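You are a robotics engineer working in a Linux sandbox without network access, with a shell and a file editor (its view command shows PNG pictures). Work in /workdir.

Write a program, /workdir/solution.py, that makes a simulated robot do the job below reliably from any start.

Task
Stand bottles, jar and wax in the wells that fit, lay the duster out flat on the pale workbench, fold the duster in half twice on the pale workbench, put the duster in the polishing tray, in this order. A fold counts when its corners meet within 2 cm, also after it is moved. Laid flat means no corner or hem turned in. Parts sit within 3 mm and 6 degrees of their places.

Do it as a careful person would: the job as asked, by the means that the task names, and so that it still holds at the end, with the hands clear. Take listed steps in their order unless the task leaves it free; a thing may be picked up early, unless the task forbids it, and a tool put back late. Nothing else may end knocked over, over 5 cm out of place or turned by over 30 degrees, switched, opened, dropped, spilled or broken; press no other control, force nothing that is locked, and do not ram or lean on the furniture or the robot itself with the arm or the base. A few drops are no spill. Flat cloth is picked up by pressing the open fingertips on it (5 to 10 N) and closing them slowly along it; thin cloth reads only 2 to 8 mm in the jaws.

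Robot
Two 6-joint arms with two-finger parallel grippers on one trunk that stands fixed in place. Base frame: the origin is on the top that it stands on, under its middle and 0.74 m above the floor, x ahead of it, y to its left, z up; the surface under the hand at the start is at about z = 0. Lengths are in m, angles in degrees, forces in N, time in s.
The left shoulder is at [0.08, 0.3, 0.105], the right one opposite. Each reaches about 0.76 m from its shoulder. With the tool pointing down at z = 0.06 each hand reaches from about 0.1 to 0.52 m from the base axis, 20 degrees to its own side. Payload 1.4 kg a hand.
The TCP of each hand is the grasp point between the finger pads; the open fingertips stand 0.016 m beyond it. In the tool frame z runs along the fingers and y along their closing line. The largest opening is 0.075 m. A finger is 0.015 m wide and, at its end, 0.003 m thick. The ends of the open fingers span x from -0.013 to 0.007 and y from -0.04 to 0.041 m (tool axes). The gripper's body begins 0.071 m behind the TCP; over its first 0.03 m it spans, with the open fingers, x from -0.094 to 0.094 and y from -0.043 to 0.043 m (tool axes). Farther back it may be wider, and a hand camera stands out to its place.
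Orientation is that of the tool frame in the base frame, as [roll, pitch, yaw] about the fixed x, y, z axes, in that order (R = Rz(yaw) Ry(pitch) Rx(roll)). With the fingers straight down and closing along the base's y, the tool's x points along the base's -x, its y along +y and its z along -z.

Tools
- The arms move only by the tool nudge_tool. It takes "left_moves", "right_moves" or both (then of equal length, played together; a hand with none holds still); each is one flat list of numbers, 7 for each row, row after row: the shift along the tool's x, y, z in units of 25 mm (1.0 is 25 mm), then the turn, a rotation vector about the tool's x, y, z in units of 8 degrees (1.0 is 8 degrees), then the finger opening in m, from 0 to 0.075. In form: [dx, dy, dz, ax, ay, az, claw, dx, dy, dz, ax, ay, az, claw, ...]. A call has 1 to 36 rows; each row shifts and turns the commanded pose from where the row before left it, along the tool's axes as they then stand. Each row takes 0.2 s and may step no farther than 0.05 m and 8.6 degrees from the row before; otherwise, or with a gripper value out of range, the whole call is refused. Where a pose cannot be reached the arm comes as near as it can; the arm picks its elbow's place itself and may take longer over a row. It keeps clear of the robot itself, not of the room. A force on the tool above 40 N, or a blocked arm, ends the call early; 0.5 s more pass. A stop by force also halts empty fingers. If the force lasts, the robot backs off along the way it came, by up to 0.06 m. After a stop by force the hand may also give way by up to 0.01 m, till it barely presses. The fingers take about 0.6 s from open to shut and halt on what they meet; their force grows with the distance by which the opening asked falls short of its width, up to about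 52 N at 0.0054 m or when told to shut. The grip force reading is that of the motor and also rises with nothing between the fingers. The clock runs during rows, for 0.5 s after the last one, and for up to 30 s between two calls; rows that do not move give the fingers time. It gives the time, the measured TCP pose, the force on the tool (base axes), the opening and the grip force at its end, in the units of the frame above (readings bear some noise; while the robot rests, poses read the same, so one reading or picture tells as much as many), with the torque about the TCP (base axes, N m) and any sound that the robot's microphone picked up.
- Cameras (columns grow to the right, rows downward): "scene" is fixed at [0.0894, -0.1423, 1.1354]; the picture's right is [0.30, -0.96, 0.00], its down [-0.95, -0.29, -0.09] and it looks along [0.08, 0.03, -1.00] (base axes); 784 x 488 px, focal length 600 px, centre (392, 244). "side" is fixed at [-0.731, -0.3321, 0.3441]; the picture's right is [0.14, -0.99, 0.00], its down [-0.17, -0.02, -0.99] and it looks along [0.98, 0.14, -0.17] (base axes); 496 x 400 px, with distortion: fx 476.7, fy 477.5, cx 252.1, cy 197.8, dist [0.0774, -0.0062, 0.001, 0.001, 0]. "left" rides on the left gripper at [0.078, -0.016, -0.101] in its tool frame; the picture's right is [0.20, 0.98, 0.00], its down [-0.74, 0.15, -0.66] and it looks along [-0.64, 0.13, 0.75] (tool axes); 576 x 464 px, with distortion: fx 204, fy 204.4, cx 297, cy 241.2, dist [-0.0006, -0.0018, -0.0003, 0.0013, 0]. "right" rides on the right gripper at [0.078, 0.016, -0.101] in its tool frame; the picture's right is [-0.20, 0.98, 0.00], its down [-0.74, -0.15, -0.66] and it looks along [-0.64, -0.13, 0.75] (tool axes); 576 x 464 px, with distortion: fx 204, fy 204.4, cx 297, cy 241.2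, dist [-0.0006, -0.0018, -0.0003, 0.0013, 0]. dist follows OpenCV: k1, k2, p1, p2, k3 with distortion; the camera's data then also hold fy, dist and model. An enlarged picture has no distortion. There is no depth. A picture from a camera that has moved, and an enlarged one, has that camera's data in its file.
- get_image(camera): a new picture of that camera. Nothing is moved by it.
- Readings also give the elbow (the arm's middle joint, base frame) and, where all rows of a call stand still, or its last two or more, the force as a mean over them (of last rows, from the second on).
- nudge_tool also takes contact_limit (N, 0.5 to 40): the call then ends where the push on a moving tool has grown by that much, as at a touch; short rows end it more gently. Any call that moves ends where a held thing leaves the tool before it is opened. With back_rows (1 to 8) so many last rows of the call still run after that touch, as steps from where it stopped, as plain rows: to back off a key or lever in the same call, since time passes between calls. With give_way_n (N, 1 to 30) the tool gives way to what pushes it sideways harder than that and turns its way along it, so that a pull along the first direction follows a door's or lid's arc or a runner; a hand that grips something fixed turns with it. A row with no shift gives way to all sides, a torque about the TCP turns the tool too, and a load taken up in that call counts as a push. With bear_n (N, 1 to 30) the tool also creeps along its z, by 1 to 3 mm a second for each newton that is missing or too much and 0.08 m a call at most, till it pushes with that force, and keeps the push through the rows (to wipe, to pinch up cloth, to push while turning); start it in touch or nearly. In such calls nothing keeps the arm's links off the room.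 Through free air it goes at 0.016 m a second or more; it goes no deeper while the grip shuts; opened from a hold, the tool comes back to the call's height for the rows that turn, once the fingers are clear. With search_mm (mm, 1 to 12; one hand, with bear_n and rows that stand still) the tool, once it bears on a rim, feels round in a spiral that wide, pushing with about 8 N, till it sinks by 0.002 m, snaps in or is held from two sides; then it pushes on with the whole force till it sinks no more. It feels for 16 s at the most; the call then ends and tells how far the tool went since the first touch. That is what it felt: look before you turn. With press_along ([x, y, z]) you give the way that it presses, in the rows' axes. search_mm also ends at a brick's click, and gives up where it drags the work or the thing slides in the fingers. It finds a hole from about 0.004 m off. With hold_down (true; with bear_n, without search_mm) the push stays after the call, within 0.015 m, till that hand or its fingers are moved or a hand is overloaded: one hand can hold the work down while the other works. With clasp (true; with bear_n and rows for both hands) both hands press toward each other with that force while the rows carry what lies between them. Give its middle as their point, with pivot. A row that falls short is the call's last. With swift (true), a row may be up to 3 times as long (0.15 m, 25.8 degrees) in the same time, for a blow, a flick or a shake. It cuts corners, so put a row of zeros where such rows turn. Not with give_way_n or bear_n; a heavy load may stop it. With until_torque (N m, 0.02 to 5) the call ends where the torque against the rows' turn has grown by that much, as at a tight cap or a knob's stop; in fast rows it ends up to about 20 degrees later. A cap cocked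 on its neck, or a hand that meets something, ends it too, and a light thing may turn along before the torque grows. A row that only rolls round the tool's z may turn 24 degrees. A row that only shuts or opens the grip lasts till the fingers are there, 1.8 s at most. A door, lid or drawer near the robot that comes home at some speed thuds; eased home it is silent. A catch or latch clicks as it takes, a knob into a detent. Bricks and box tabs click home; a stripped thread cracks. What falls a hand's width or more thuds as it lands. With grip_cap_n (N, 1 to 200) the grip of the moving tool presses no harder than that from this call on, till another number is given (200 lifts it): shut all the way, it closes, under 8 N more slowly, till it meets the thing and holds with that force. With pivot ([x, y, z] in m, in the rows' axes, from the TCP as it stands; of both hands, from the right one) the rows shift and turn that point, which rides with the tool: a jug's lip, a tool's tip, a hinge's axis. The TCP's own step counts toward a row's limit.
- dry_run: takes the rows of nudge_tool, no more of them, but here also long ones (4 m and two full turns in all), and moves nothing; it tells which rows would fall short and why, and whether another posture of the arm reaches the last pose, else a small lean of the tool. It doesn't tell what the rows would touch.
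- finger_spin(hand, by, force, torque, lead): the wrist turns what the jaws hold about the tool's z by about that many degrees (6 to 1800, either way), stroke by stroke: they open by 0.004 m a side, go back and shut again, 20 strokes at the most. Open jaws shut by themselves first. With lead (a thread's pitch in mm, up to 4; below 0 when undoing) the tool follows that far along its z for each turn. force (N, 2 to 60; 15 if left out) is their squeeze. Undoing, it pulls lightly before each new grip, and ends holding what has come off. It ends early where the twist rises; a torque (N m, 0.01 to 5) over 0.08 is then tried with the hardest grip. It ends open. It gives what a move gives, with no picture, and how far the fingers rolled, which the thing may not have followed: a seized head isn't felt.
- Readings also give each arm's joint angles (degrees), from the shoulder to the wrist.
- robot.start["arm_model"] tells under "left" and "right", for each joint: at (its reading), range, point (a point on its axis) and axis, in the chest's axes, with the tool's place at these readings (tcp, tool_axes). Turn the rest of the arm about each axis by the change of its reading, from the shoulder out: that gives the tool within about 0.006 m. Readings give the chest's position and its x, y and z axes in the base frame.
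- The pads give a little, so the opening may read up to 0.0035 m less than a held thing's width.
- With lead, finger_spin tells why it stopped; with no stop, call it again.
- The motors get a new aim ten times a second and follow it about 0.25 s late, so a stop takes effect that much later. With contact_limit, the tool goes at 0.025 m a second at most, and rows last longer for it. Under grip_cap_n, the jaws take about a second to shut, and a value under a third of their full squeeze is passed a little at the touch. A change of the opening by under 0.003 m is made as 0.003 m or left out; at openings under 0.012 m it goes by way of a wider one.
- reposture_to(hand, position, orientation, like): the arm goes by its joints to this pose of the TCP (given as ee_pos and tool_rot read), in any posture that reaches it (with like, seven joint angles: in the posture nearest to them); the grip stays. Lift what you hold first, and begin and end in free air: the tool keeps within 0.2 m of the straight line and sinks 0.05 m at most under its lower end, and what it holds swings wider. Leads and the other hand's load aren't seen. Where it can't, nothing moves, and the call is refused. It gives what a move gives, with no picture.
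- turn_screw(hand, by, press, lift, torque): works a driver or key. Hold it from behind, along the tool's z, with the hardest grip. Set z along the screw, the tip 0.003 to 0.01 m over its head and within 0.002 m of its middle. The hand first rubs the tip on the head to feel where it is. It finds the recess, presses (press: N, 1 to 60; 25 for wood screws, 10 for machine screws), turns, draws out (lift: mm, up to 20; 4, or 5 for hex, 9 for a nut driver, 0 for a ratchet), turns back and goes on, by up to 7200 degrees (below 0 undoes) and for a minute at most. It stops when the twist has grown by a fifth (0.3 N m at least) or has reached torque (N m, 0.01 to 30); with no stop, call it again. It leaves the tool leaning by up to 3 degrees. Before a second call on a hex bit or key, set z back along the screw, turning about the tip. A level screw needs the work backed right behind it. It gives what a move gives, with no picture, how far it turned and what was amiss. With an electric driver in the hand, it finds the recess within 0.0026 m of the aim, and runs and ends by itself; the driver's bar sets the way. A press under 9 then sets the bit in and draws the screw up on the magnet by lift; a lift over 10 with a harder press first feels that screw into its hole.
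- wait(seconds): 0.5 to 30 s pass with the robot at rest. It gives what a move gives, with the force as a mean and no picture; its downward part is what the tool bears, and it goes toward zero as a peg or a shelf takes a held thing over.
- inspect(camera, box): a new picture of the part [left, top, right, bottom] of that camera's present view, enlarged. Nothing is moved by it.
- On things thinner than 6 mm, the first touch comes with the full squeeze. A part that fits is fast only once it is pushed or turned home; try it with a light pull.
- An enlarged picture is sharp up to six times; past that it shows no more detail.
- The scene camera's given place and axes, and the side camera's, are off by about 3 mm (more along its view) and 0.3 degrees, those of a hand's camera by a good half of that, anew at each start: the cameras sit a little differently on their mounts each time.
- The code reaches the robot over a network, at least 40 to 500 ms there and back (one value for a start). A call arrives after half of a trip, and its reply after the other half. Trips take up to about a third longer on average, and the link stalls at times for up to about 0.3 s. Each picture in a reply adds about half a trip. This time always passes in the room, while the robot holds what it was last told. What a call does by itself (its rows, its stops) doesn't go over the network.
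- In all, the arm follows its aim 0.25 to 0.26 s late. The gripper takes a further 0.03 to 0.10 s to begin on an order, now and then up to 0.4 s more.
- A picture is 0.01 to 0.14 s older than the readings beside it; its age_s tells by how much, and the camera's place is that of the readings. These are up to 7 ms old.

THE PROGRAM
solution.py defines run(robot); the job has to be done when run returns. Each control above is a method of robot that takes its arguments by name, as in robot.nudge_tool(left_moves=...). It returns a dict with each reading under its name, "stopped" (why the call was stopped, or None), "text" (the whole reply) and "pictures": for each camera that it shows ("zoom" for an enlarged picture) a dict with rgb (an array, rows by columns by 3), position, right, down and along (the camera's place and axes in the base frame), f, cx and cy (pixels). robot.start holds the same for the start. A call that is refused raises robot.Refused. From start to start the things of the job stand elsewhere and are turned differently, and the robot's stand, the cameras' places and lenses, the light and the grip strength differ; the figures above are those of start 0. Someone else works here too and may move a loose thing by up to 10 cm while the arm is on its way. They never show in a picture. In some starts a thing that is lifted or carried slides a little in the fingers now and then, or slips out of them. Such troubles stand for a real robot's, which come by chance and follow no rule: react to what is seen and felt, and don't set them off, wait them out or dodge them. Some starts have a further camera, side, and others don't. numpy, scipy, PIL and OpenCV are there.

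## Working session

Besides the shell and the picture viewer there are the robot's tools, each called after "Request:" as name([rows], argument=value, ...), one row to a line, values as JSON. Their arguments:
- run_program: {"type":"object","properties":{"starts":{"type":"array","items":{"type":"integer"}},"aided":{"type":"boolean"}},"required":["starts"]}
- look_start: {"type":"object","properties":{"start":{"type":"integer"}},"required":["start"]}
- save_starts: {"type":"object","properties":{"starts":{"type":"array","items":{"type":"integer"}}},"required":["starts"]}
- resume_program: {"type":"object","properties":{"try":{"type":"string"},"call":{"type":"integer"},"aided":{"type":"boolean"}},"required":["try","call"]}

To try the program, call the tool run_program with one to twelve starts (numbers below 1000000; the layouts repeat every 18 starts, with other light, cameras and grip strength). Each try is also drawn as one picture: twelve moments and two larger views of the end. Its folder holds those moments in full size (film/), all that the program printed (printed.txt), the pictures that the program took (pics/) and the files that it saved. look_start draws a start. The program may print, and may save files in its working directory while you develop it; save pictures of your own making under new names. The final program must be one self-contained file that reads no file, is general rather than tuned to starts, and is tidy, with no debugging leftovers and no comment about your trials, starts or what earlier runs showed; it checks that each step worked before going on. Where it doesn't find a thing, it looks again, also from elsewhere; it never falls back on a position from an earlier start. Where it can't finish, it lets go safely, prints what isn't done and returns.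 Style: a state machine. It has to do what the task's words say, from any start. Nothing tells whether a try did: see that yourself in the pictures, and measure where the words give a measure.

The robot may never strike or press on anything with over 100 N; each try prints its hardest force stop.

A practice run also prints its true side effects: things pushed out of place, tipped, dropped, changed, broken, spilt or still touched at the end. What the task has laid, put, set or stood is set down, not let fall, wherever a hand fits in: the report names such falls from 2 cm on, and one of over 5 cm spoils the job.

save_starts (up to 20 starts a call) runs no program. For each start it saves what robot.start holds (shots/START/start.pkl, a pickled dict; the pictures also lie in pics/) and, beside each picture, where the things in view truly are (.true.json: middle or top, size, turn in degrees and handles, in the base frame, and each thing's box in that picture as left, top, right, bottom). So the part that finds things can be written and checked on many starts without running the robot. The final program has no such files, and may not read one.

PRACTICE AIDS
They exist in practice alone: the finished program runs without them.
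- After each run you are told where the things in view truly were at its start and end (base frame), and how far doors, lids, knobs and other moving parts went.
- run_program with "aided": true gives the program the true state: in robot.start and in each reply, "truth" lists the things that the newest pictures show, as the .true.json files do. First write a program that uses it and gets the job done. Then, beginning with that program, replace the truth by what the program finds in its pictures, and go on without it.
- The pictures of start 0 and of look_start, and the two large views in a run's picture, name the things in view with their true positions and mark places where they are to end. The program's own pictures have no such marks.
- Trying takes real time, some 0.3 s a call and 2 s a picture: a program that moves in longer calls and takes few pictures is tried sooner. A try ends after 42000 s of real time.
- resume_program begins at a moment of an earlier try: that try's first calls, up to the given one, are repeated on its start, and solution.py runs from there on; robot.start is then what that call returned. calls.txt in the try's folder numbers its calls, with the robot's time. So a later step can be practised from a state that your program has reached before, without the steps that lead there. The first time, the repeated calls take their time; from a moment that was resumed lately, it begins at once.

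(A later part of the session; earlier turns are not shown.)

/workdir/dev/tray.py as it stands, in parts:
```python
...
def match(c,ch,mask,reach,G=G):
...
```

```bash
cd /workdir; python3 dev/sq.py 143 23,25,28,32,35,40,48 2>/dev/null | cut -c1-1100; grep -h "^[0-9]* ==" runs/143_start20/log.txt | tail -22 | cut -c1-70
```

```text
## 23 <park> <fetch> 228:.13 T 245:.28 G26 280:.66 G26 315:.83 O31 337:.53 h G33 371:.98[348,355,349,350]s7z6 <fold> 372:.98[348,355,350,350]s7z6 <check> 390:.49 <fold2> 406:.50[175,351,177,356]s6g[2,10](part) 414:.50(part) i34 437:.89 G34 G34 O34 524:.53 h G34 555:.97[345,354,353,350]s10z14 W 567:.97[345,354,353,350]s8z11 <fold> <check> 586:.48 <fold2> 603:.49[171,348,176,356]s5g[4,9](part) 612:.49(part) i34 636:.45 G36 660:.89 O34 681:.53 h G34 715:.95[345,344,355,344]s14z3 W 730:.95[345,343,355,344]s12z2 W 743:.95[345,343,354,344]s12z2 G28 769:.94[339,350,351,339]s13z13 W 782:.94[340,351,351,338]s11z11 W W 810:.94[341,348,351,340]s15z12 W 822:.94[341,346,352,340]s18z12 W
## 25 <park> <fetch> 199:.15 T 216:.17 X(pinch took no) 234:.18 G37 267:.38 i27 292:.68 i24 315:.72 O28 338:.64 G28 364:.83 O31 384:.45 G29 409:.91[333,344,328,353]s16z24 X(pinch took no) 429:.88 G30 454:.91[335,337,330,352]s12z20 G28 483:.91[328,348,327,351]s20z10 X(pinch took no) 502:.90 O31 524:.72 G28 551:.92[350,350,342,321]s13z24 O30 574:.70 G30 601:.95[344,348,346,351]s20z16 W 613:.96[349,349,344,351]s19z12 W 624:.96[349,349,344,351]s14z16 W X(pinch took no) 655:.92[346,335,346,338]s16z15 W 670:.92[345,334,346,338]s14z15 W X(pinch took no) 703:.93[355,347,322,345]s15z15 W W 724:.93[345,356,347,322]s15z15 W 736:.93[356,347,322,345]s15z14 W 748:.93[356,347,322,345]s15z15 O30 770:.72 h G31 795:.90 O34 817:.72 h G30
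## 28 <park> <fetch> 187:.17(part) T 204:.23 i21 230:.30 i15 253:.47 i23 277:.61 i24 301:.82 G29 329:.97[351,346,349,355]s13z9 W 339:.97[350,345,349,355]s13z9 W X(pinch took no) 373:.94[349,341,352,337]s17z10 W 387:.94[349,342,353,337]s16z10 W 399:.94[349,342,352,337]s16z10 W 411:.94[349,342,352,336]s16z9 W 425:.94[349,342,352,336]s16z8 O32 448:.63 h G34 473:.97[343,352,350,352]s7z10 O34 494:.62 h G33 518:.98[344,353,352,354]s10z8 O34 540:.63 h G33 564:.97[340,352,353,353]s16z8 W 576:.97[343,351,351,354]s12z8 W 586:.97[344,351,351,354]s12z8 O37 608:.22 X(pinch took no) 626:.24 i21 651:.66 i28 673:.88 O33 695:.60 h G33 718:.96[347,353,343,349]s12z4 W 728:.96[347,354,343,349]s11z4 W 737:.96[347,353,343,349]s11z4 O34 758:.62 h G33 783:.96[347,350,357,339]s11z8 W W 805:.96[347,349,357,339]s11z8 O34 824:.63 h G33
## 32 <park> <fetch> 212:.23 T 227:.24 i36 258:.33 G35 283:.50 i23 306:.72 O29 328:.63 G26 355:.85 G30 381:.96[345,351,351,347]s7z1 <fold> 382:.96[345,351,352,347]s8z1 <check> 400:.50 <fold2> 417:.50[175,353,176,357]s4g[4,8](part) 425:.50(part) i33 448:.89 G33 O34 494:.74 h G33 521:.98[352,353,351,349]s6z4 <fold> <check> 540:.50 <fold2> 557:.50[358,177,355,176]s4g[3,4](part) 565:.50(part) i34 588:.53 G34 613:.51 G36 637:.44 i24 662:.49 i27
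## 35 <park> <fetch> 185:.15 T 203:.31 i19 226:.43 i33 254:.88 G32 G32 G33 O32 349:.73 h G32 373:.97[352,347,351,344]s8z2 W <fold> <check> 402:.49 <fold2> 412:.49[172,354,177,354]s5g[1,9] <fold2> 421:.49[174,347,176,353]s5g[1,8] <stow> 472:.24[178,177,175,167]s5g13 <stow> 482:.24[166,177,179,174]s5g12 <return> <fetch> 517:.24 T 535:.32 G31 562:.49 G33 589:.48 i24 613:.73 X(pinch took no) 634:.72 G27 661:.87 G30
## 40 <park> <fetch> 218:.08 T 235:.20 i22 260:.33 G37 X(right hand cannot) i25 312:.42 i20 337:.66 i26 362:.52 i23 383:.59 i21 405:.56 i25 429:.69 i26 451:.81 O33 471:.61 h G32 496:.96[348,356,345,344]s15z13 W 507:.96[351,356,345,344]s16z13 W O34 539:.62 h X(pinch took no) 557:.61 G30 583:.97[354,346,354,349]s10z17 W 593:.98[349,354,346,354]s8z15 <fold> 594:.98[354,346,354,349]s8z15 <check> 611:.49 <fold2> 621:.49[175,349,176,357]s4g[11,15] <fold2> 630:.49[174,350,178,350]s7g[11,15] <fold2> 643:.49[175,347,177,350]s5g[11,15](part) 650:.49(part) i34 673:.89 i27 696:.68 i27 719:.73 X(pinch took no) 739:.74 X(pinch took no) 758:.73 O29
## 48 <park> <fetch> 190:.15 T 208:.18 i14 231:.21 i16 254:.26 G27 282:.75 O28 306:.62 G26 333:.81 G30 358:.92[330,350,350,339]s29z9 O34 379:.72 h G32 404:.96[347,347,347,355]s15z7 W 416:.96[348,347,346,355]s15z7 W W 436:.96[348,348,346,354]s16z7 W G26 475:.94[325,349,360,345]s17z1 W 485:.94[333,349,357,345]s17z1 W 498:.95[336,349,356,345]s18z1 W 512:.95[336,349,356,345]s17z1 W O33 548:.75 h G31 574:.94[339,349,341,353]s20z1 W 586:.95[340,349,341,353]s18z1 W 596:.95[340,349,340,352]s18z1 O33 617:.71 G30 642:.97[354,350,349,353]s25z1 W W W W O32 712:.73 G32 737:.93[317,351,344,353]s16z5 W 750:.93[316,351,346,353]s16z5 W 761:.93[315,351,345,354]s16z5 X(pinch took no) 782:.91[334,346,335,331]s17z5 O32 802:.68 h G30 828:.93[332,358,356,334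]s18z4 W 838:.94[337,358,354,333]s20z4 W
284 == spread_duster t=453 wall 953 cpu 30
308 == spread_duster t=502 wall 1087 cpu 31
335 == spread_duster t=560 wall 1233 cpu 33
364 == spread_duster t=623 wall 1407 cpu 35
392 == spread_duster t=690 wall 1588 cpu 37
395 == fold_once t=695 wall 1592 cpu 37
410 == check_strip t=727 wall 1684 cpu 37
423 == fold_again t=752 wall 1742 cpu 38
432 == fold_again t=770 wall 1772 cpu 38
483 == stow_duster t=856 wall 2100 cpu 43
494 == stow_duster t=879 wall 2136 cpu 45
525 == return_tray t=930 wall 2348 cpu 46
528 == fetch_duster t=934 wall 2352 cpu 46
544 == spread_duster t=973 wall 2535 cpu 47
569 == spread_duster t=1019 wall 2740 cpu 48
593 == spread_duster t=1074 wall 2937 cpu 50
618 == spread_duster t=1124 wall 3096 cpu 51
640 == spread_duster t=1171 wall 3211 cpu 52
662 == spread_duster t=1214 wall 3338 cpu 54
690 == spread_duster t=1273 wall 3504 cpu 55
714 == spread_duster t=1316 wall 3577 cpu 57
740 == spread_duster t=1374 wall 3725 cpu 58
```

```bash
cd /workdir; cat > dev/cs.py <<'E'
"""corner states over a run: gap of each true corner from the square that fits the outline, and its height"""
import sys,re,json,glob,os
import numpy as np,cv2
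run=sys.argv[1]
def ideal(C):
    # square of side .356 fitted robustly to the true corners
    best=None
    S=np.array([[0,0],[1,0],[1,1],[0,1]])*352.-176
    for mir in(1,-1):
        P=S*[1,mir]; w=np.ones(4)
        for _ in range(20):
            pc=(P*w[:,None]).sum(0)/w.sum(); cc=(C[:,:2]*w[:,None]).sum(0)/w.sum()
            z=((C[:,0]-cc[0]+1j*(C[:,1]-cc[1]))*np.conj(P[:,0]-pc[0]+1j*(P[:,1]-pc[1]))*w).sum(); z/=abs(z)
            Q=(P[:,0]-pc[0]+1j*(P[:,1]-pc[1]))*z+cc[0]+1j*cc[1]; d=abs(Q-(C[:,0]+1j*C[:,1])); w=1/(d+3)**2
        if best is None or d.sum()<best[0].sum(): best=d,mir
    return best
for s in sys.argv[2].split(','):
    print('##',s); act=[]
    for l in open(f'/workdir/runs/{run}_start{s}/log.txt'):
        m=re.match(r'(\d+) see (\S+) (\S+) top (\S+) share (\S+) (\S+) stray (\d+)',l)
        if m and float(m[5])>0.85:
            C=np.array(eval(m[2]),float); d,mir=ideal(C); near=np.argsort(C[:,0])[:2]
            t=' '.join(('n' if k in near else 'F')+f'{d[k]:3.0f}/{C[k,2]:<2.0f}' for k in range(4))
            if act and not(act==['W'] and t==last): print(f"{m[1]:>4} {'+' if mir>0 else '-'} {t} s{m[7]:<2} {m[3]}",' '.join(act[-6:]))
            act=[]; last=t
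        m=re.match(r'\d+ take (HEM)?(.*)',l)
        if m: act.append(('h' if m[1] else 't')+','.join(c for c in re.findall(r"'c(\d:\d+)'",m[2])))
        m=re.match(r'\d+ +(inward|outward) (True|False)? ?span (\S+)',l)
        if m: act.append({'True':'G','False':'i',None:'O'}[m[2]])
        if re.match(r'\d+ wipe',l): act.append('W')
        if 'XX' in l and act: act.append('X')
E
python3 dev/cs.py 143 18,21,23,25,28,48
```

```text
## 18
 376 + n  6/1  F 32/1  F  2/1  n  3/1  s14 0.97 t2:33,3:27 G t2:38,1:32 O h3:21,0:22 G
 387 + n  6/1  F 31/1  F  2/1  n  3/1  s15 0.97 W
 407 + n  6/1  F 32/1  F  2/1  n  3/1  s15 0.97 W
 420 + n  6/1  F 31/1  F  2/1  n  3/1  s13 0.97 W
 445 + n  3/1  F 27/1  F  0/1  n  1/1  s13 1.0 t3:41,0:38 G
 457 + n  3/1  F 28/1  F  0/1  n  1/1  s13 1.0 W
 494 + n  3/1  F 27/1  F  0/1  n  2/1  s14 1.0 t3:39,0:40 G
 569 + n  0/4  n 30/2  F  1/2  F  8/1  s12 0.98 t3:36,2:32 O h0:21,1:12 G
 579 + n  0/4  n 33/1  F  1/2  F  8/1  s12 0.98 W
 619 + n  7/1  F  5/1  F  1/1  n 20/1  s15 0.93 t3:30,0:46 G
 643 + F  1/1  F  2/1  n 20/1  n 32/1  s35 0.9 t2:34,3:42 G
 691 + F  1/1  F  1/2  n 41/1  n 56/1  s13 0.91 t1:32,0:38 O h2:24,3:20 G
 777 + F  0/1  F  6/1  n  2/3  n 10/1  s9  0.99 h2:18,3:14 G t1:17,0:22 O h2:18,3:24 G
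 786 + F  0/1  F  5/1  n  1/2  n 11/1  s8  0.99 W
## 21
 319 + F 13/2  n 20/1  n  0/1  F  0/1  s10 0.96 t2:61 t2:101,1:39 i t1:35,2:43 G
 366 + F  3/1  n 16/2  n  1/2  F  1/2  s10 0.98 t0:47,3:44 O h1:29,2:15 G
 375 + F  3/1  n 13/1  n  1/2  F  1/2  s9  0.98 W
 432 + F  3/1  n  7/1  n  0/6  F  5/1  s8  0.99 t0:46,3:42 O h1:24,2:15 G
## 23
 371 + n  1/6  F  2/3  F  3/3  n  2/1  s7  1.0 t0:41,1:33 G t2:38,1:28 O h3:24,0:17 G
 437 - F 68/4  n  1/8  n  1/3  F 67/8  s3  0.9 t2:177,0:174 t2:38,0:32 i
 470 - F 23/2  n 46/9  n 23/4  F 46/8  s4  0.92 t2:19,1:6 G
 502 - F 67/2  n  1/10 n  1/4  F 67/8  s4  0.91 t2:19,1:6 G
 555 - F  1/1  n  8/1  n  4/1  F  7/14 s10 0.98 t3:39,0:34 O h2:23,1:15 G
 567 - F  2/1  n  9/1  n  3/1  F  2/11 s8  0.99 W
 660 + n  2/1  F 11/13 F  6/1  n 96/10 s8  0.92 t2:172,1:171 t3:37,1:32 i t3:8,0:5 G
 715 + n  2/2  F  3/1  F  2/3  n 37/1  s14 0.98 t2:41,1:31 O h3:10,0:13 G
 730 + n  2/2  F  3/1  F  2/2  n 36/1  s12 0.98 W
 769 + n  8/2  n 22/13 F  0/-11 F  3/1  s13 0.96 t0:39,1:38 G
 782 + n  7/2  n 15/11 F  0/-11 F  4/1  s11 0.96 W
 795 + n  7/2  n 16/11 F  0/-11 F  4/1  s11 0.96 W
 810 + n  8/2  n 15/12 F  0/-14 F  4/1  s15 0.96 W
 822 + n  8/2  n 16/12 F  0/-15 F  4/1  s18 0.96 W
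## 25
 409 + F  2/7  n  2/1  n 57/1  F 38/24 s16 0.93 t0:43,1:22 G t0:17,3:38 O t1:26,2:14 G
 429 + F  1/3  n  5/1  n 59/1  F 42/24 s15 0.91 t0:48,1:35 X
 454 + F  2/4  n  2/1  n 43/7  F 39/20 s12 0.93 t1:29,2:9 G
 483 + F  1/4  F  1/1  n 39/8  n 35/10 s20 0.93 t2:22,3:28 G
 502 + F  0/4  F  1/1  n 33/8  n 42/11 s18 0.91 t1:47,0:49 X
 551 + F 12/4  F  1/1  n 21/24 n 26/17 s13 0.94 t1:49,0:44 O t2:22,3:26 G
 601 + F  4/7  F  1/1  n 26/12 n 29/16 s20 0.97 t1:49,0:54 O t2:19,3:23 G
 613 + F  1/7  F  5/1  n 31/12 n  4/10 s19 0.98 W
 624 + F  2/7  F  3/1  n 12/16 n  5/10 s14 0.98 W
 634 + F  2/7  F  3/1  n 11/16 n  6/10 s14 0.98 W
 655 + F 17/15 F  0/1  n  1/15 n 23/11 s16 0.94 t3:32,0:48 X
 670 + F 17/15 F  0/1  n  1/14 n 22/11 s14 0.94 W
 703 + F  0/9  F  6/1  n 16/15 n 20/11 s15 0.95 t1:48,0:49 X
 715 + F  0/7  F  4/1  n 16/15 n 22/11 s15 0.95 W
 724 + F  0/6  F  6/1  n 14/15 n 20/11 s15 0.95 W
 736 + F  0/6  F  6/1  n 14/14 n 20/11 s15 0.95 W
 748 + F  0/6  F  6/1  n 14/15 n 20/11 s15 0.95 W
 795 + F  8/4  F  0/1  n 25/23 n 24/1  s19 0.92 t1:49,0:44 O h2:9,3:17 G
## 28
 329 - n  2/1  n  1/1  F  6/9  F  7/4  s13 0.98 t3:33,2:41 i t0:36,3:13 i t1:33,0:42 G
 339 - n  3/1  n  1/1  F  5/9  F  6/2  s13 0.98 W
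 373 - n 11/1  n  7/1  F  0/10 F 14/5  s17 0.95 t0:42,3:36 X
 387 - n 11/1  n  7/1  F  0/10 F 14/4  s16 0.95 W
 399 - n 10/1  n  7/1  F  0/10 F 13/4  s16 0.95 W
 411 - n  8/1  n  9/1  F  1/9  F 12/4  s16 0.95 W
 425 - n  8/1  n  9/1  F  1/8  F 12/4  s16 0.95 W
 473 - n  1/6  F  4/1  F  4/8  n  9/10 s7  0.97 t1:38,2:36 O h0:19,3:19 G
 518 - n  1/5  F  1/1  F  1/7  n 14/8  s10 0.99 t1:35,2:33 O h0:21,3:19 G
 564 - n  1/8  F  1/1  F  0/4  n 39/1  s16 0.98 t1:34,2:32 O h0:23,3:19 G
 576 - n  1/8  F  1/1  F  0/4  n 33/1  s12 0.99 W
 586 - n  1/8  F  1/1  F  1/4  n 32/1  s12 0.99 W
 673 - n 66/10 F  8/1  F  1/7  n109/11 s25 0.88 t0:12,1:16 X t1:36,2:36 i t0:34,3:34 i
 718 - n  0/3  F 14/1  F  0/4  n 17/1  s12 0.96 t1:32,2:31 O h0:22,3:19 G
 783 - n  5/8  F 18/1  F  0/5  n 14/1  s11 0.98 t1:34,2:33 O h0:22,3:14 G
 805 - n  5/8  F 18/1  F  0/5  n 12/1  s11 0.98 W
## 48
 358 - n 42/1  n 10/1  F  0/1  F  3/9  s29 0.93 t1:40,2:29 O t0:39,3:44 G t1:41,0:37 G
 404 - n  3/3  n  8/7  F  1/1  F 27/1  s15 0.99 t2:40,3:38 O h1:22,0:18 G
 416 - n  4/3  n  8/7  F  1/1  F 27/1  s15 0.99 W
 426 - n  3/3  n  8/7  F  1/1  F 26/1  s15 0.99 W
 436 - n  3/3  n  8/7  F  1/1  F 27/1  s16 0.99 W
 449 - n  3/3  n  8/7  F  1/1  F 28/1  s16 0.99 W
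 475 - F  1/1  n 32/1  n  1/1  F 23/1  s17 0.96 t2:40,1:36 G
 485 - F  1/1  n 28/1  n  1/1  F 23/1  s17 0.97 W
 512 - F  1/1  n 28/1  n  1/1  F 24/1  s17 0.97 W
 574 - F  1/1  n 17/1  n  3/1  F  9/1  s20 0.97 t3:19,0:38 O h2:19,1:24 G
 586 - F  1/1  n 14/1  n  3/1  F  9/1  s18 0.97 W
 642 - F  2/1  n 44/1  n  2/1  F 27/1  s25 0.99 t3:37,0:39 O t2:32,1:17 G
 737 - F  2/1  n 54/5  n  2/1  F 27/1  s16 0.95 t3:22,0:37 O t2:35,1:20 G
 782 - F  1/1  n 63/5  n  1/1  F 24/1  s17 0.93 t1:9,0:39 X
 828 - F  1/1  n 68/4  n 13/1  F 17/1  s18 0.96 t3:20,0:40 O h2:20,1:17 G
 838 - F  1/1  n 65/4  n 13/1  F 17/1  s20 0.96 W
```

```bash
cd /workdir; cut -c1-200 runs/143_start26/log.txt | head -30; ls runs/143_start26 | head -80 | tr '\n' ' '; sed -n 1,275p parts/20_arm.py
```

```text
0 == survey t=0 wall 0 cpu 0
4 wells ['[-91,68]', '[-73,72]', '[101,87]', '[-94,188]'] [378,112] 154
4 == calibrate t=11 wall 35 cpu 7
34   XX Setback('the left arm could not be calibrated') < calibrate < calibrate
34 == calibrate t=60 wall 88 cpu 14
63   XX Setback('the left arm could not be calibrated') < calibrate < calibrate
63 == calibrate t=110 wall 131 cpu 20
92   XX Setback('the left arm could not be calibrated') < calibrate < calibrate
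92 == calibrate t=160 wall 173 cpu 25
121   XX Setback('the left arm could not be calibrated') < calibrate < calibrate
121 end
calls.txt ck0000.pkl ck0004.pkl ck0034.pkl ck0063.pkl ck0092.pkl film film.png log.txt pics printed.txt solution.py v0001_scene.json v0001_scene.png v0004_scenez.json v0004_scenez.png v0005_scenez.json v0005_scenez.png v0006_scene.json v0006_scene.png v0007_scenez.json v0007_scenez.png v0010_left.json v0010_left.png v0013_left.json v0013_left.png v0016_left.json v0016_left.png v0019_left.json v0019_left.png v0022_left.json v0022_left.png v0025_left.json v0025_left.png v0028_left.json v0028_left.png v0031_left.json v0031_left.png v0034_left.json v0034_left.png v0036_scenez.json v0036_scenez.png v0039_left.json v0039_left.png v0042_left.json v0042_left.png v0045_left.json v0045_left.png v0048_left.json v0048_left.png v0051_left.json v0051_left.png v0054_left.json v0054_left.png v0057_left.json v0057_left.png v0060_left.json v0060_left.png v0063_left.json v0063_left.png v0065_scenez.json v0065_scenez.png v0068_left.json v0068_left.png v0071_left.json v0071_left.png v0074_left.json v0074_left.png v0077_left.json v0077_left.png v0080_left.json v0080_left.png v0083_left.json v0083_left.png v0086_left.json v0086_left.png v0089_left.json v0089_left.png v0092_left.json v0092_left.png 
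# ---------------------------------------------------------------------- arms

UPPER_ARM, FOREARM, FOREARM_BEND, WRIST = 0.264, 0.2523, 13.76, 0.0738
WRIST_TO_TCP = np.array([0.044, 0.0, 0.1667])
FINGERTIP = np.array([-0.003, 0.0, 0.016])
JOINT_LOW = np.array([-140.0, -80.0, 26.0, -83.0, -80.0, -113.0])
JOINT_HIGH = np.array([140.0, 112.0, 168.0, 83.0, 80.0, 113.0])
OPEN = 0.075
# Spread of the errors that an arm is calibrated for: joint zeros (degrees), base shift (mm),
# base tilt (degrees), elbow sag (degrees per metre of lever), camera mount (mm, degrees).
ERROR_SPREAD = vec([0.4, 0.5, 1.0, 3, 2.5, 3], [10, 8, 3], [0.25, 0.25], [2.0], [1.7] * 3, [0.2] * 3)


def chain(axis, q):
    """TCP, tool axes and the places of shoulder, elbow, wrist and hand for joint angles q."""
    turn = rot_z(q[0])
    shoulder = axis + 0.02 * turn[:, 0]
    elbow = shoulder + UPPER_ARM * turn @ rot_y(q[1])[:, 2]
    wrist = elbow + FOREARM * turn @ rot_y(q[1] + q[2] - FOREARM_BEND)[:, 2]
    pitch = turn @ rot_y(q[1] + q[2] + q[3])
    hand = wrist + WRIST * pitch[:, 2]
    R = pitch @ rot_x(q[4]) @ rot_z(q[5])
    return hand + R @ WRIST_TO_TCP, R, (shoulder, elbow, wrist, hand)


def solve_chain(axis, p, R):
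    """Joint angles for a pose; where it is too far, the elbow's angle lies beyond its limit."""
    hand = p - R @ WRIST_TO_TCP - axis
    yaw = heading(hand)
    local = rot_z(-yaw) @ R
    swing = np.degrees(np.arcsin(np.clip(-local[1, 2], -1, 1)))
    pitch = wrap(heading([local[2, 2], local[0, 2]]) - 120) + 120
    roll = heading((rot_x(-swing) @ rot_y(-pitch) @ local)[:, 0])
    out, up = vec(np.hypot(hand[0], hand[1]) - 0.02, hand[2]) - WRIST * toward(pitch)[::-1]
    cosine = (out ** 2 + up ** 2 - UPPER_ARM ** 2 - FOREARM ** 2) / (2 * UPPER_ARM * FOREARM)
    bend = np.degrees(np.arccos(np.clip(cosine, -1, 1))) - 200 * max(cosine - 1, 0)
    shoulder = heading([up, out]) - heading(vec(UPPER_ARM, 0) + FOREARM * toward(bend))
    return vec(yaw, shoulder, bend + FOREARM_BEND, pitch - shoulder - bend - FOREARM_BEND, swing, roll)


def slack(q):
    """Degrees that the nearest joint has left to its limit."""
    return float(min((q - JOINT_LOW).min(), (JOINT_HIGH - q).min()))


class Arm:
    """One arm, commanded in true poses; its calibration turns them into motor poses."""

    def __init__(self, rig, name):
        self.rig, self.name = rig, name
        self.side = 1 if name == "left" else -1
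        self.axis = np.array([0.06, 0.3 * self.side, 0.105])
        self.errors = np.zeros(len(ERROR_SPREAD))
        self.sightings = []
        self.calibrated = self.holding = self.fell_short = False
        self.attitude = 0.0, 0.0
        self.width = min(self.reading("width"), OPEN)
        self.aim = p, R = self.motor_pose()
        self.camera = carried(rig.reply["pictures"][name], R.T, -R.T @ p)
        self.rest = None, None

    def reading(self, what):
        return self.rig.reply[f"{self.name}_{what}"]

    def motor_pose(self):
        roll, pitch, yaw = self.reading("tool_rot")
        return vec(self.reading("ee_pos")), rot_z(yaw) @ rot_y(pitch) @ rot_x(roll)

    def motor_joints(self, pose=None):
        return solve_chain(self.axis, *(pose or self.motor_pose()))

    def bearing(self, place):
        return heading(np.asarray(place)[:2] - self.axis[:2])

    def radius(self, place):
        return dist(np.asarray(place)[:2], self.axis[:2])

    @staticmethod
    def joint_errors(q, errors):
        lever = FOREARM * np.sin(np.radians(q[1] + q[2] - FOREARM_BEND)) + 0.1 * np.sin(np.radians(q[1:4].sum()))
        return errors[:6] + vec(0, 0, errors[11] * (lever - 0.25), 0, 0, 0)

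    def true_pose(self, q, errors=None):
        errors = self.errors if errors is None else errors
        p, R, _ = chain(self.axis, q + self.joint_errors(q, errors))
        tilt = rot(vec(errors[9:11], 0))
        return self.axis + tilt @ (p - self.axis) + errors[6:9] / 1000, tilt @ R

    def joints_for(self, p, R):
        untilt = rot(vec(-self.errors[9:11], 0))
        q = solve_chain(self.axis, self.axis + untilt @ (p - self.errors[6:9] / 1000 - self.axis), untilt @ R)
        return q - self.joint_errors(q, self.errors)

    def pose(self):
        return self.true_pose(self.motor_joints())

    def aimed(self):
        return self.true_pose(self.motor_joints(self.aim))

    def tip(self):
        p, R = self.pose()
        return p + R @ FINGERTIP

    def raised(self, height):
        """The aimed pose with the fingertips higher, pitched outward if the arm needs that."""
        p, R = self.aimed()
        tip, across = p + R @ FINGERTIP + height * UP, vec(toward(self.bearing(p) - 90), 0)
        poses = [(tip - axes @ FINGERTIP, axes) for axes in (rot(across * pitch) @ R for pitch in range(0, 31, 2))]
        return max(poses, key=lambda pose: min(slack(self.joints_for(*pose)), 2))

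    def true_camera(self, cam, q, errors=None):
        """A picture of this hand's camera with the camera put where it truly was."""
        errors = self.errors if errors is None else errors
        p0, R0, _ = chain(self.axis, q)
        p, R = self.true_pose(q, errors)
        turn = R @ rot(errors[15:18]) @ R0.T
        offset = R0.T @ (cam["position"] - p0) + errors[12:15] / 1000
        return carried(cam, turn, p + R @ offset - turn @ cam["position"])

    def learn(self, cam, q, seen, covariance):
        """Add a measured place of the hand camera and fit the arm's errors to all so far."""
        bare = [{k: c[k] for k in ("position", "right", "down", "along")} for c in (cam, seen)]
        weight = np.linalg.inv(np.linalg.cholesky(covariance + np.diag([0.6] * 3 + [0.04] * 3)))
        self.sightings.append((bare[0], q, bare[1], weight))
        self.errors = least_squares(self.misfit, self.errors, loss="soft_l1", f_scale=2.0,
                                    x_scale=ERROR_SPREAD).x

    def misfit(self, errors):
        parts = [errors / ERROR_SPREAD]
        for cam, q, seen, weight in self.sightings:
            model = self.true_camera(cam, q, errors)
            turn = sum(np.outer(model[k], seen[k]) for k in ("right", "down", "along"))
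            parts.append(weight @ vec(1000 * (model["position"] - seen["position"]), rotvec(turn)))
        return np.concatenate(parts)

    def spheres(self, q, width):
        """Centres and radii of balls that enclose the arm; the fingers' ten come first."""
        p, R = self.true_pose(q)
        shoulder, elbow, wrist, hand = chain(self.axis, q)[2]
        crank = elbow + 0.06 * rot_z(q[0]) @ rot_y(q[1] + q[2] - 90)[:, 2]
        finger = [(-0.003, 0.002, 0.008, 0.008), (-0.012, 0.005, -0.012, 0.014), (-0.008, 0.01, -0.036, 0.015),
                  (-0.04, 0.01, -0.035, 0.016), (-0.078, 0.01, -0.05, 0.016)]
        balls = [(x, s * (width / 2 + y), z, r) for x, y, z, r in finger for s in (-1, 1)]
        balls += [(x, y, -0.08, 0.026) for x in (-0.02, -0.07) for y in (-0.02, 0.02)]
        balls += [(0.085, -0.016 * self.side, -0.105, 0.02), (0.035, 0, -0.115, 0.015), (-0.044, 0, -0.12, 0.035)]
        balls = np.array(balls)
        motor = hand - 0.066 * rot_z(q[0]) @ rot_y(q[1:4].sum())[:, 0]
        links = [motor, hand, wrist, elbow, crank]
        links += [a + (b - a) * t for a, b in ((shoulder, elbow), (crank, wrist)) for t in (0.25, 0.5, 0.75)]
        return (np.vstack([p + balls[:, :3] @ R.T, links]),
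                vec(balls[:, 3], 0.043, 0.045, 0.05, 0.055, 0.045, [0.04] * 6))

    def resting_spheres(self):
        if self.rest[0] is not self.aim:
            self.rest = self.aim, self.spheres(self.motor_joints(self.aim), OPEN)
        return self.rest[1]

    def sweep(self, q0, q1):
        """Joint angles, one set for each row, along a straight line in joint space."""
        poses = [chain(self.axis, q0 + (q1 - q0) * k / 8)[:2] for k in range(9)]
        longest = max(max(dist(a[0], b[0]) / 0.044, np.linalg.norm(rotvec(a[1].T @ b[1])) / 8)
                      for a, b in zip(poses, poses[1:]))
        count = int(max(1, np.ceil(8 * longest)))
        return [q0 + (q1 - q0) * k / count for k in range(1, count + 1)]

    def rows(self, path, widths):
        rows, (p0, R0) = [], self.aim
        for q, self.width in zip(path, widths):
            p1, R1, _ = chain(self.axis, q)
            rows += vec(R0.T @ (p1 - p0) / 0.025, rotvec(R0.T @ R1) / 8, self.width).tolist()
            p0, R0 = p1, R1
        return rows

    def note_aim(self, path, options):
        """Keep track of the commanded pose, which a stop or a press leaves off the path's end."""
        text, (now, axes) = self.rig.reply["text"], self.motor_pose()
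        p, R = chain(self.axis, path[-1])[:2]
        if "the measured one" in text:
            p, R = now, axes
        elif self.rig.reply["stopped"] or "search_mm" in options:
            p, R = now, min((chain(self.axis, q) for q in path), key=lambda pose: dist(pose[0], now))[1]
        elif "bear_n" in options:
            p = vec(p[:2], now[2])
        self.aim, self.fell_short = (p, R), f"{self.name} hand out of reach" in text and dist(p, now) > 0.015

    def play(self, path, width=None, **options):
        return self.rig.play([self], [path], width, **options)

    def follow(self, poses, **options):
        return self.rig.follow([self], [[pose] for pose in poses], **options)

    def shift(self, by, **options):
        return self.rig.shift([self], by, **options)

    def hold(self, width=None, rows=1, **options):
        return self.rig.hold([self], width, rows, **options)

    def settle(self, p, R):
        self.rig.settle([self], [(p, R)])


def lines(arms, stations, step, turn):
    """For each arm the joint angles, row by row, along straight lines through its poses."""
    paths, last = [[] for _ in arms], [arm.aimed() for arm in arms]
    for poses in stations:
        moves = [(p1 - p0, rotvec(R0.T @ R1)) for (p0, R0), (p1, R1) in zip(last, poses)]
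        count = int(np.ceil(max(max(np.linalg.norm(d) / step, np.linalg.norm(w) / turn, 1) for d, w in moves)))
        for arm, path, (p, R), (d, w) in zip(arms, paths, last, moves):
            path += [arm.joints_for(p + d * k / count, R @ rot(w * k / count)) for k in range(1, count + 1)]
        last = poses
    return paths


class Rig:
    """The robot's calls, with the last readings kept."""

    def __init__(self, robot):
        self.robot, self.reply = robot, robot.start
        self.scene = robot.start["pictures"]["scene"]
        self.arms = [Arm(self, "left"), Arm(self, "right")]

    def other(self, arm):
        return self.arms[arm is self.arms[0]]

    def play(self, arms, paths, width=None, **options):
        """Run joint paths of equal length together; gives why they were stopped, or None."""
        if any(min(map(slack, path)) < min(slack(arm.motor_joints(arm.aim)), 0) - 2 for arm, path in zip(arms, paths)):
            raise Setback("a pose on the way is out of reach")
        widths = [np.broadcast_to(arm.width if width is None else width, len(paths[0])) for arm in arms]
        for first in range(0, len(paths[0]), 36):
            parts = [path[first:first + 36] for path in paths]
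            moves = {f"{arm.name}_moves": arm.rows(part, w[first:]) for arm, part, w in zip(arms, parts, widths)}
            self.reply = self.robot.nudge_tool(**moves, **options)
            for arm, part in zip(arms, parts):
                arm.note_aim(part, options)
            if self.reply["stopped"]:
                return self.reply["stopped"]
        return "a hand fell short of its pose" if any(arm.fell_short for arm in arms) else None

    def follow(self, arms, stations, step=0.04, turn=7.5, **options):
        return self.play(arms, lines(arms, stations, step, turn), **options)

    def shift(self, arms, by, **options):
        return self.follow(arms, [[(p + by, R) for p, R in (arm.aimed() for arm in arms)]], **options)

    def rise(self, arms, height, **options):
        return self.follow(arms, [[arm.raised(height) for arm in arms]], step=0.015, **options)

    def hold(self, arms, width=None, rows=1, **options):
        """Stand still, with a new opening if one is given."""
        return self.play(arms, [[arm.motor_joints(arm.aim)] * rows for arm in arms], width, **options)

    def settle(self, arms, poses, within=0.001):
        """Take out what the soft joints leave between the tools and their poses."""
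        for _ in range(3):
            if all(dist(p, now) < within and np.linalg.norm(rotvec(axes.T @ R)) < 700 * within
                   for (p, R), (now, axes) in zip(poses, (arm.pose() for arm in arms))):
                break
            for arm in arms:
                arm.aim = arm.motor_pose()
            if self.follow(arms, [poses]):
                break

    def picture(self, camera):
        return self.robot.get_image(camera=camera)["pictures"][camera]

    def close_up(self, camera, view, points, pad=4):
        """An enlarged picture of the part of a view that holds the points."""
        size = np.array(view["rgb"].shape[1::-1])
        pixels = project(view, points)
        low = np.clip(pixels.min(0) - pad, 0, size - 24)
        high = np.clip(pixels.max(0) + pad, low + 24, size)
        return self.robot.inspect(camera=camera, box=[int(v) for v in (*low, *high)])["pictures"]["zoom"]
```

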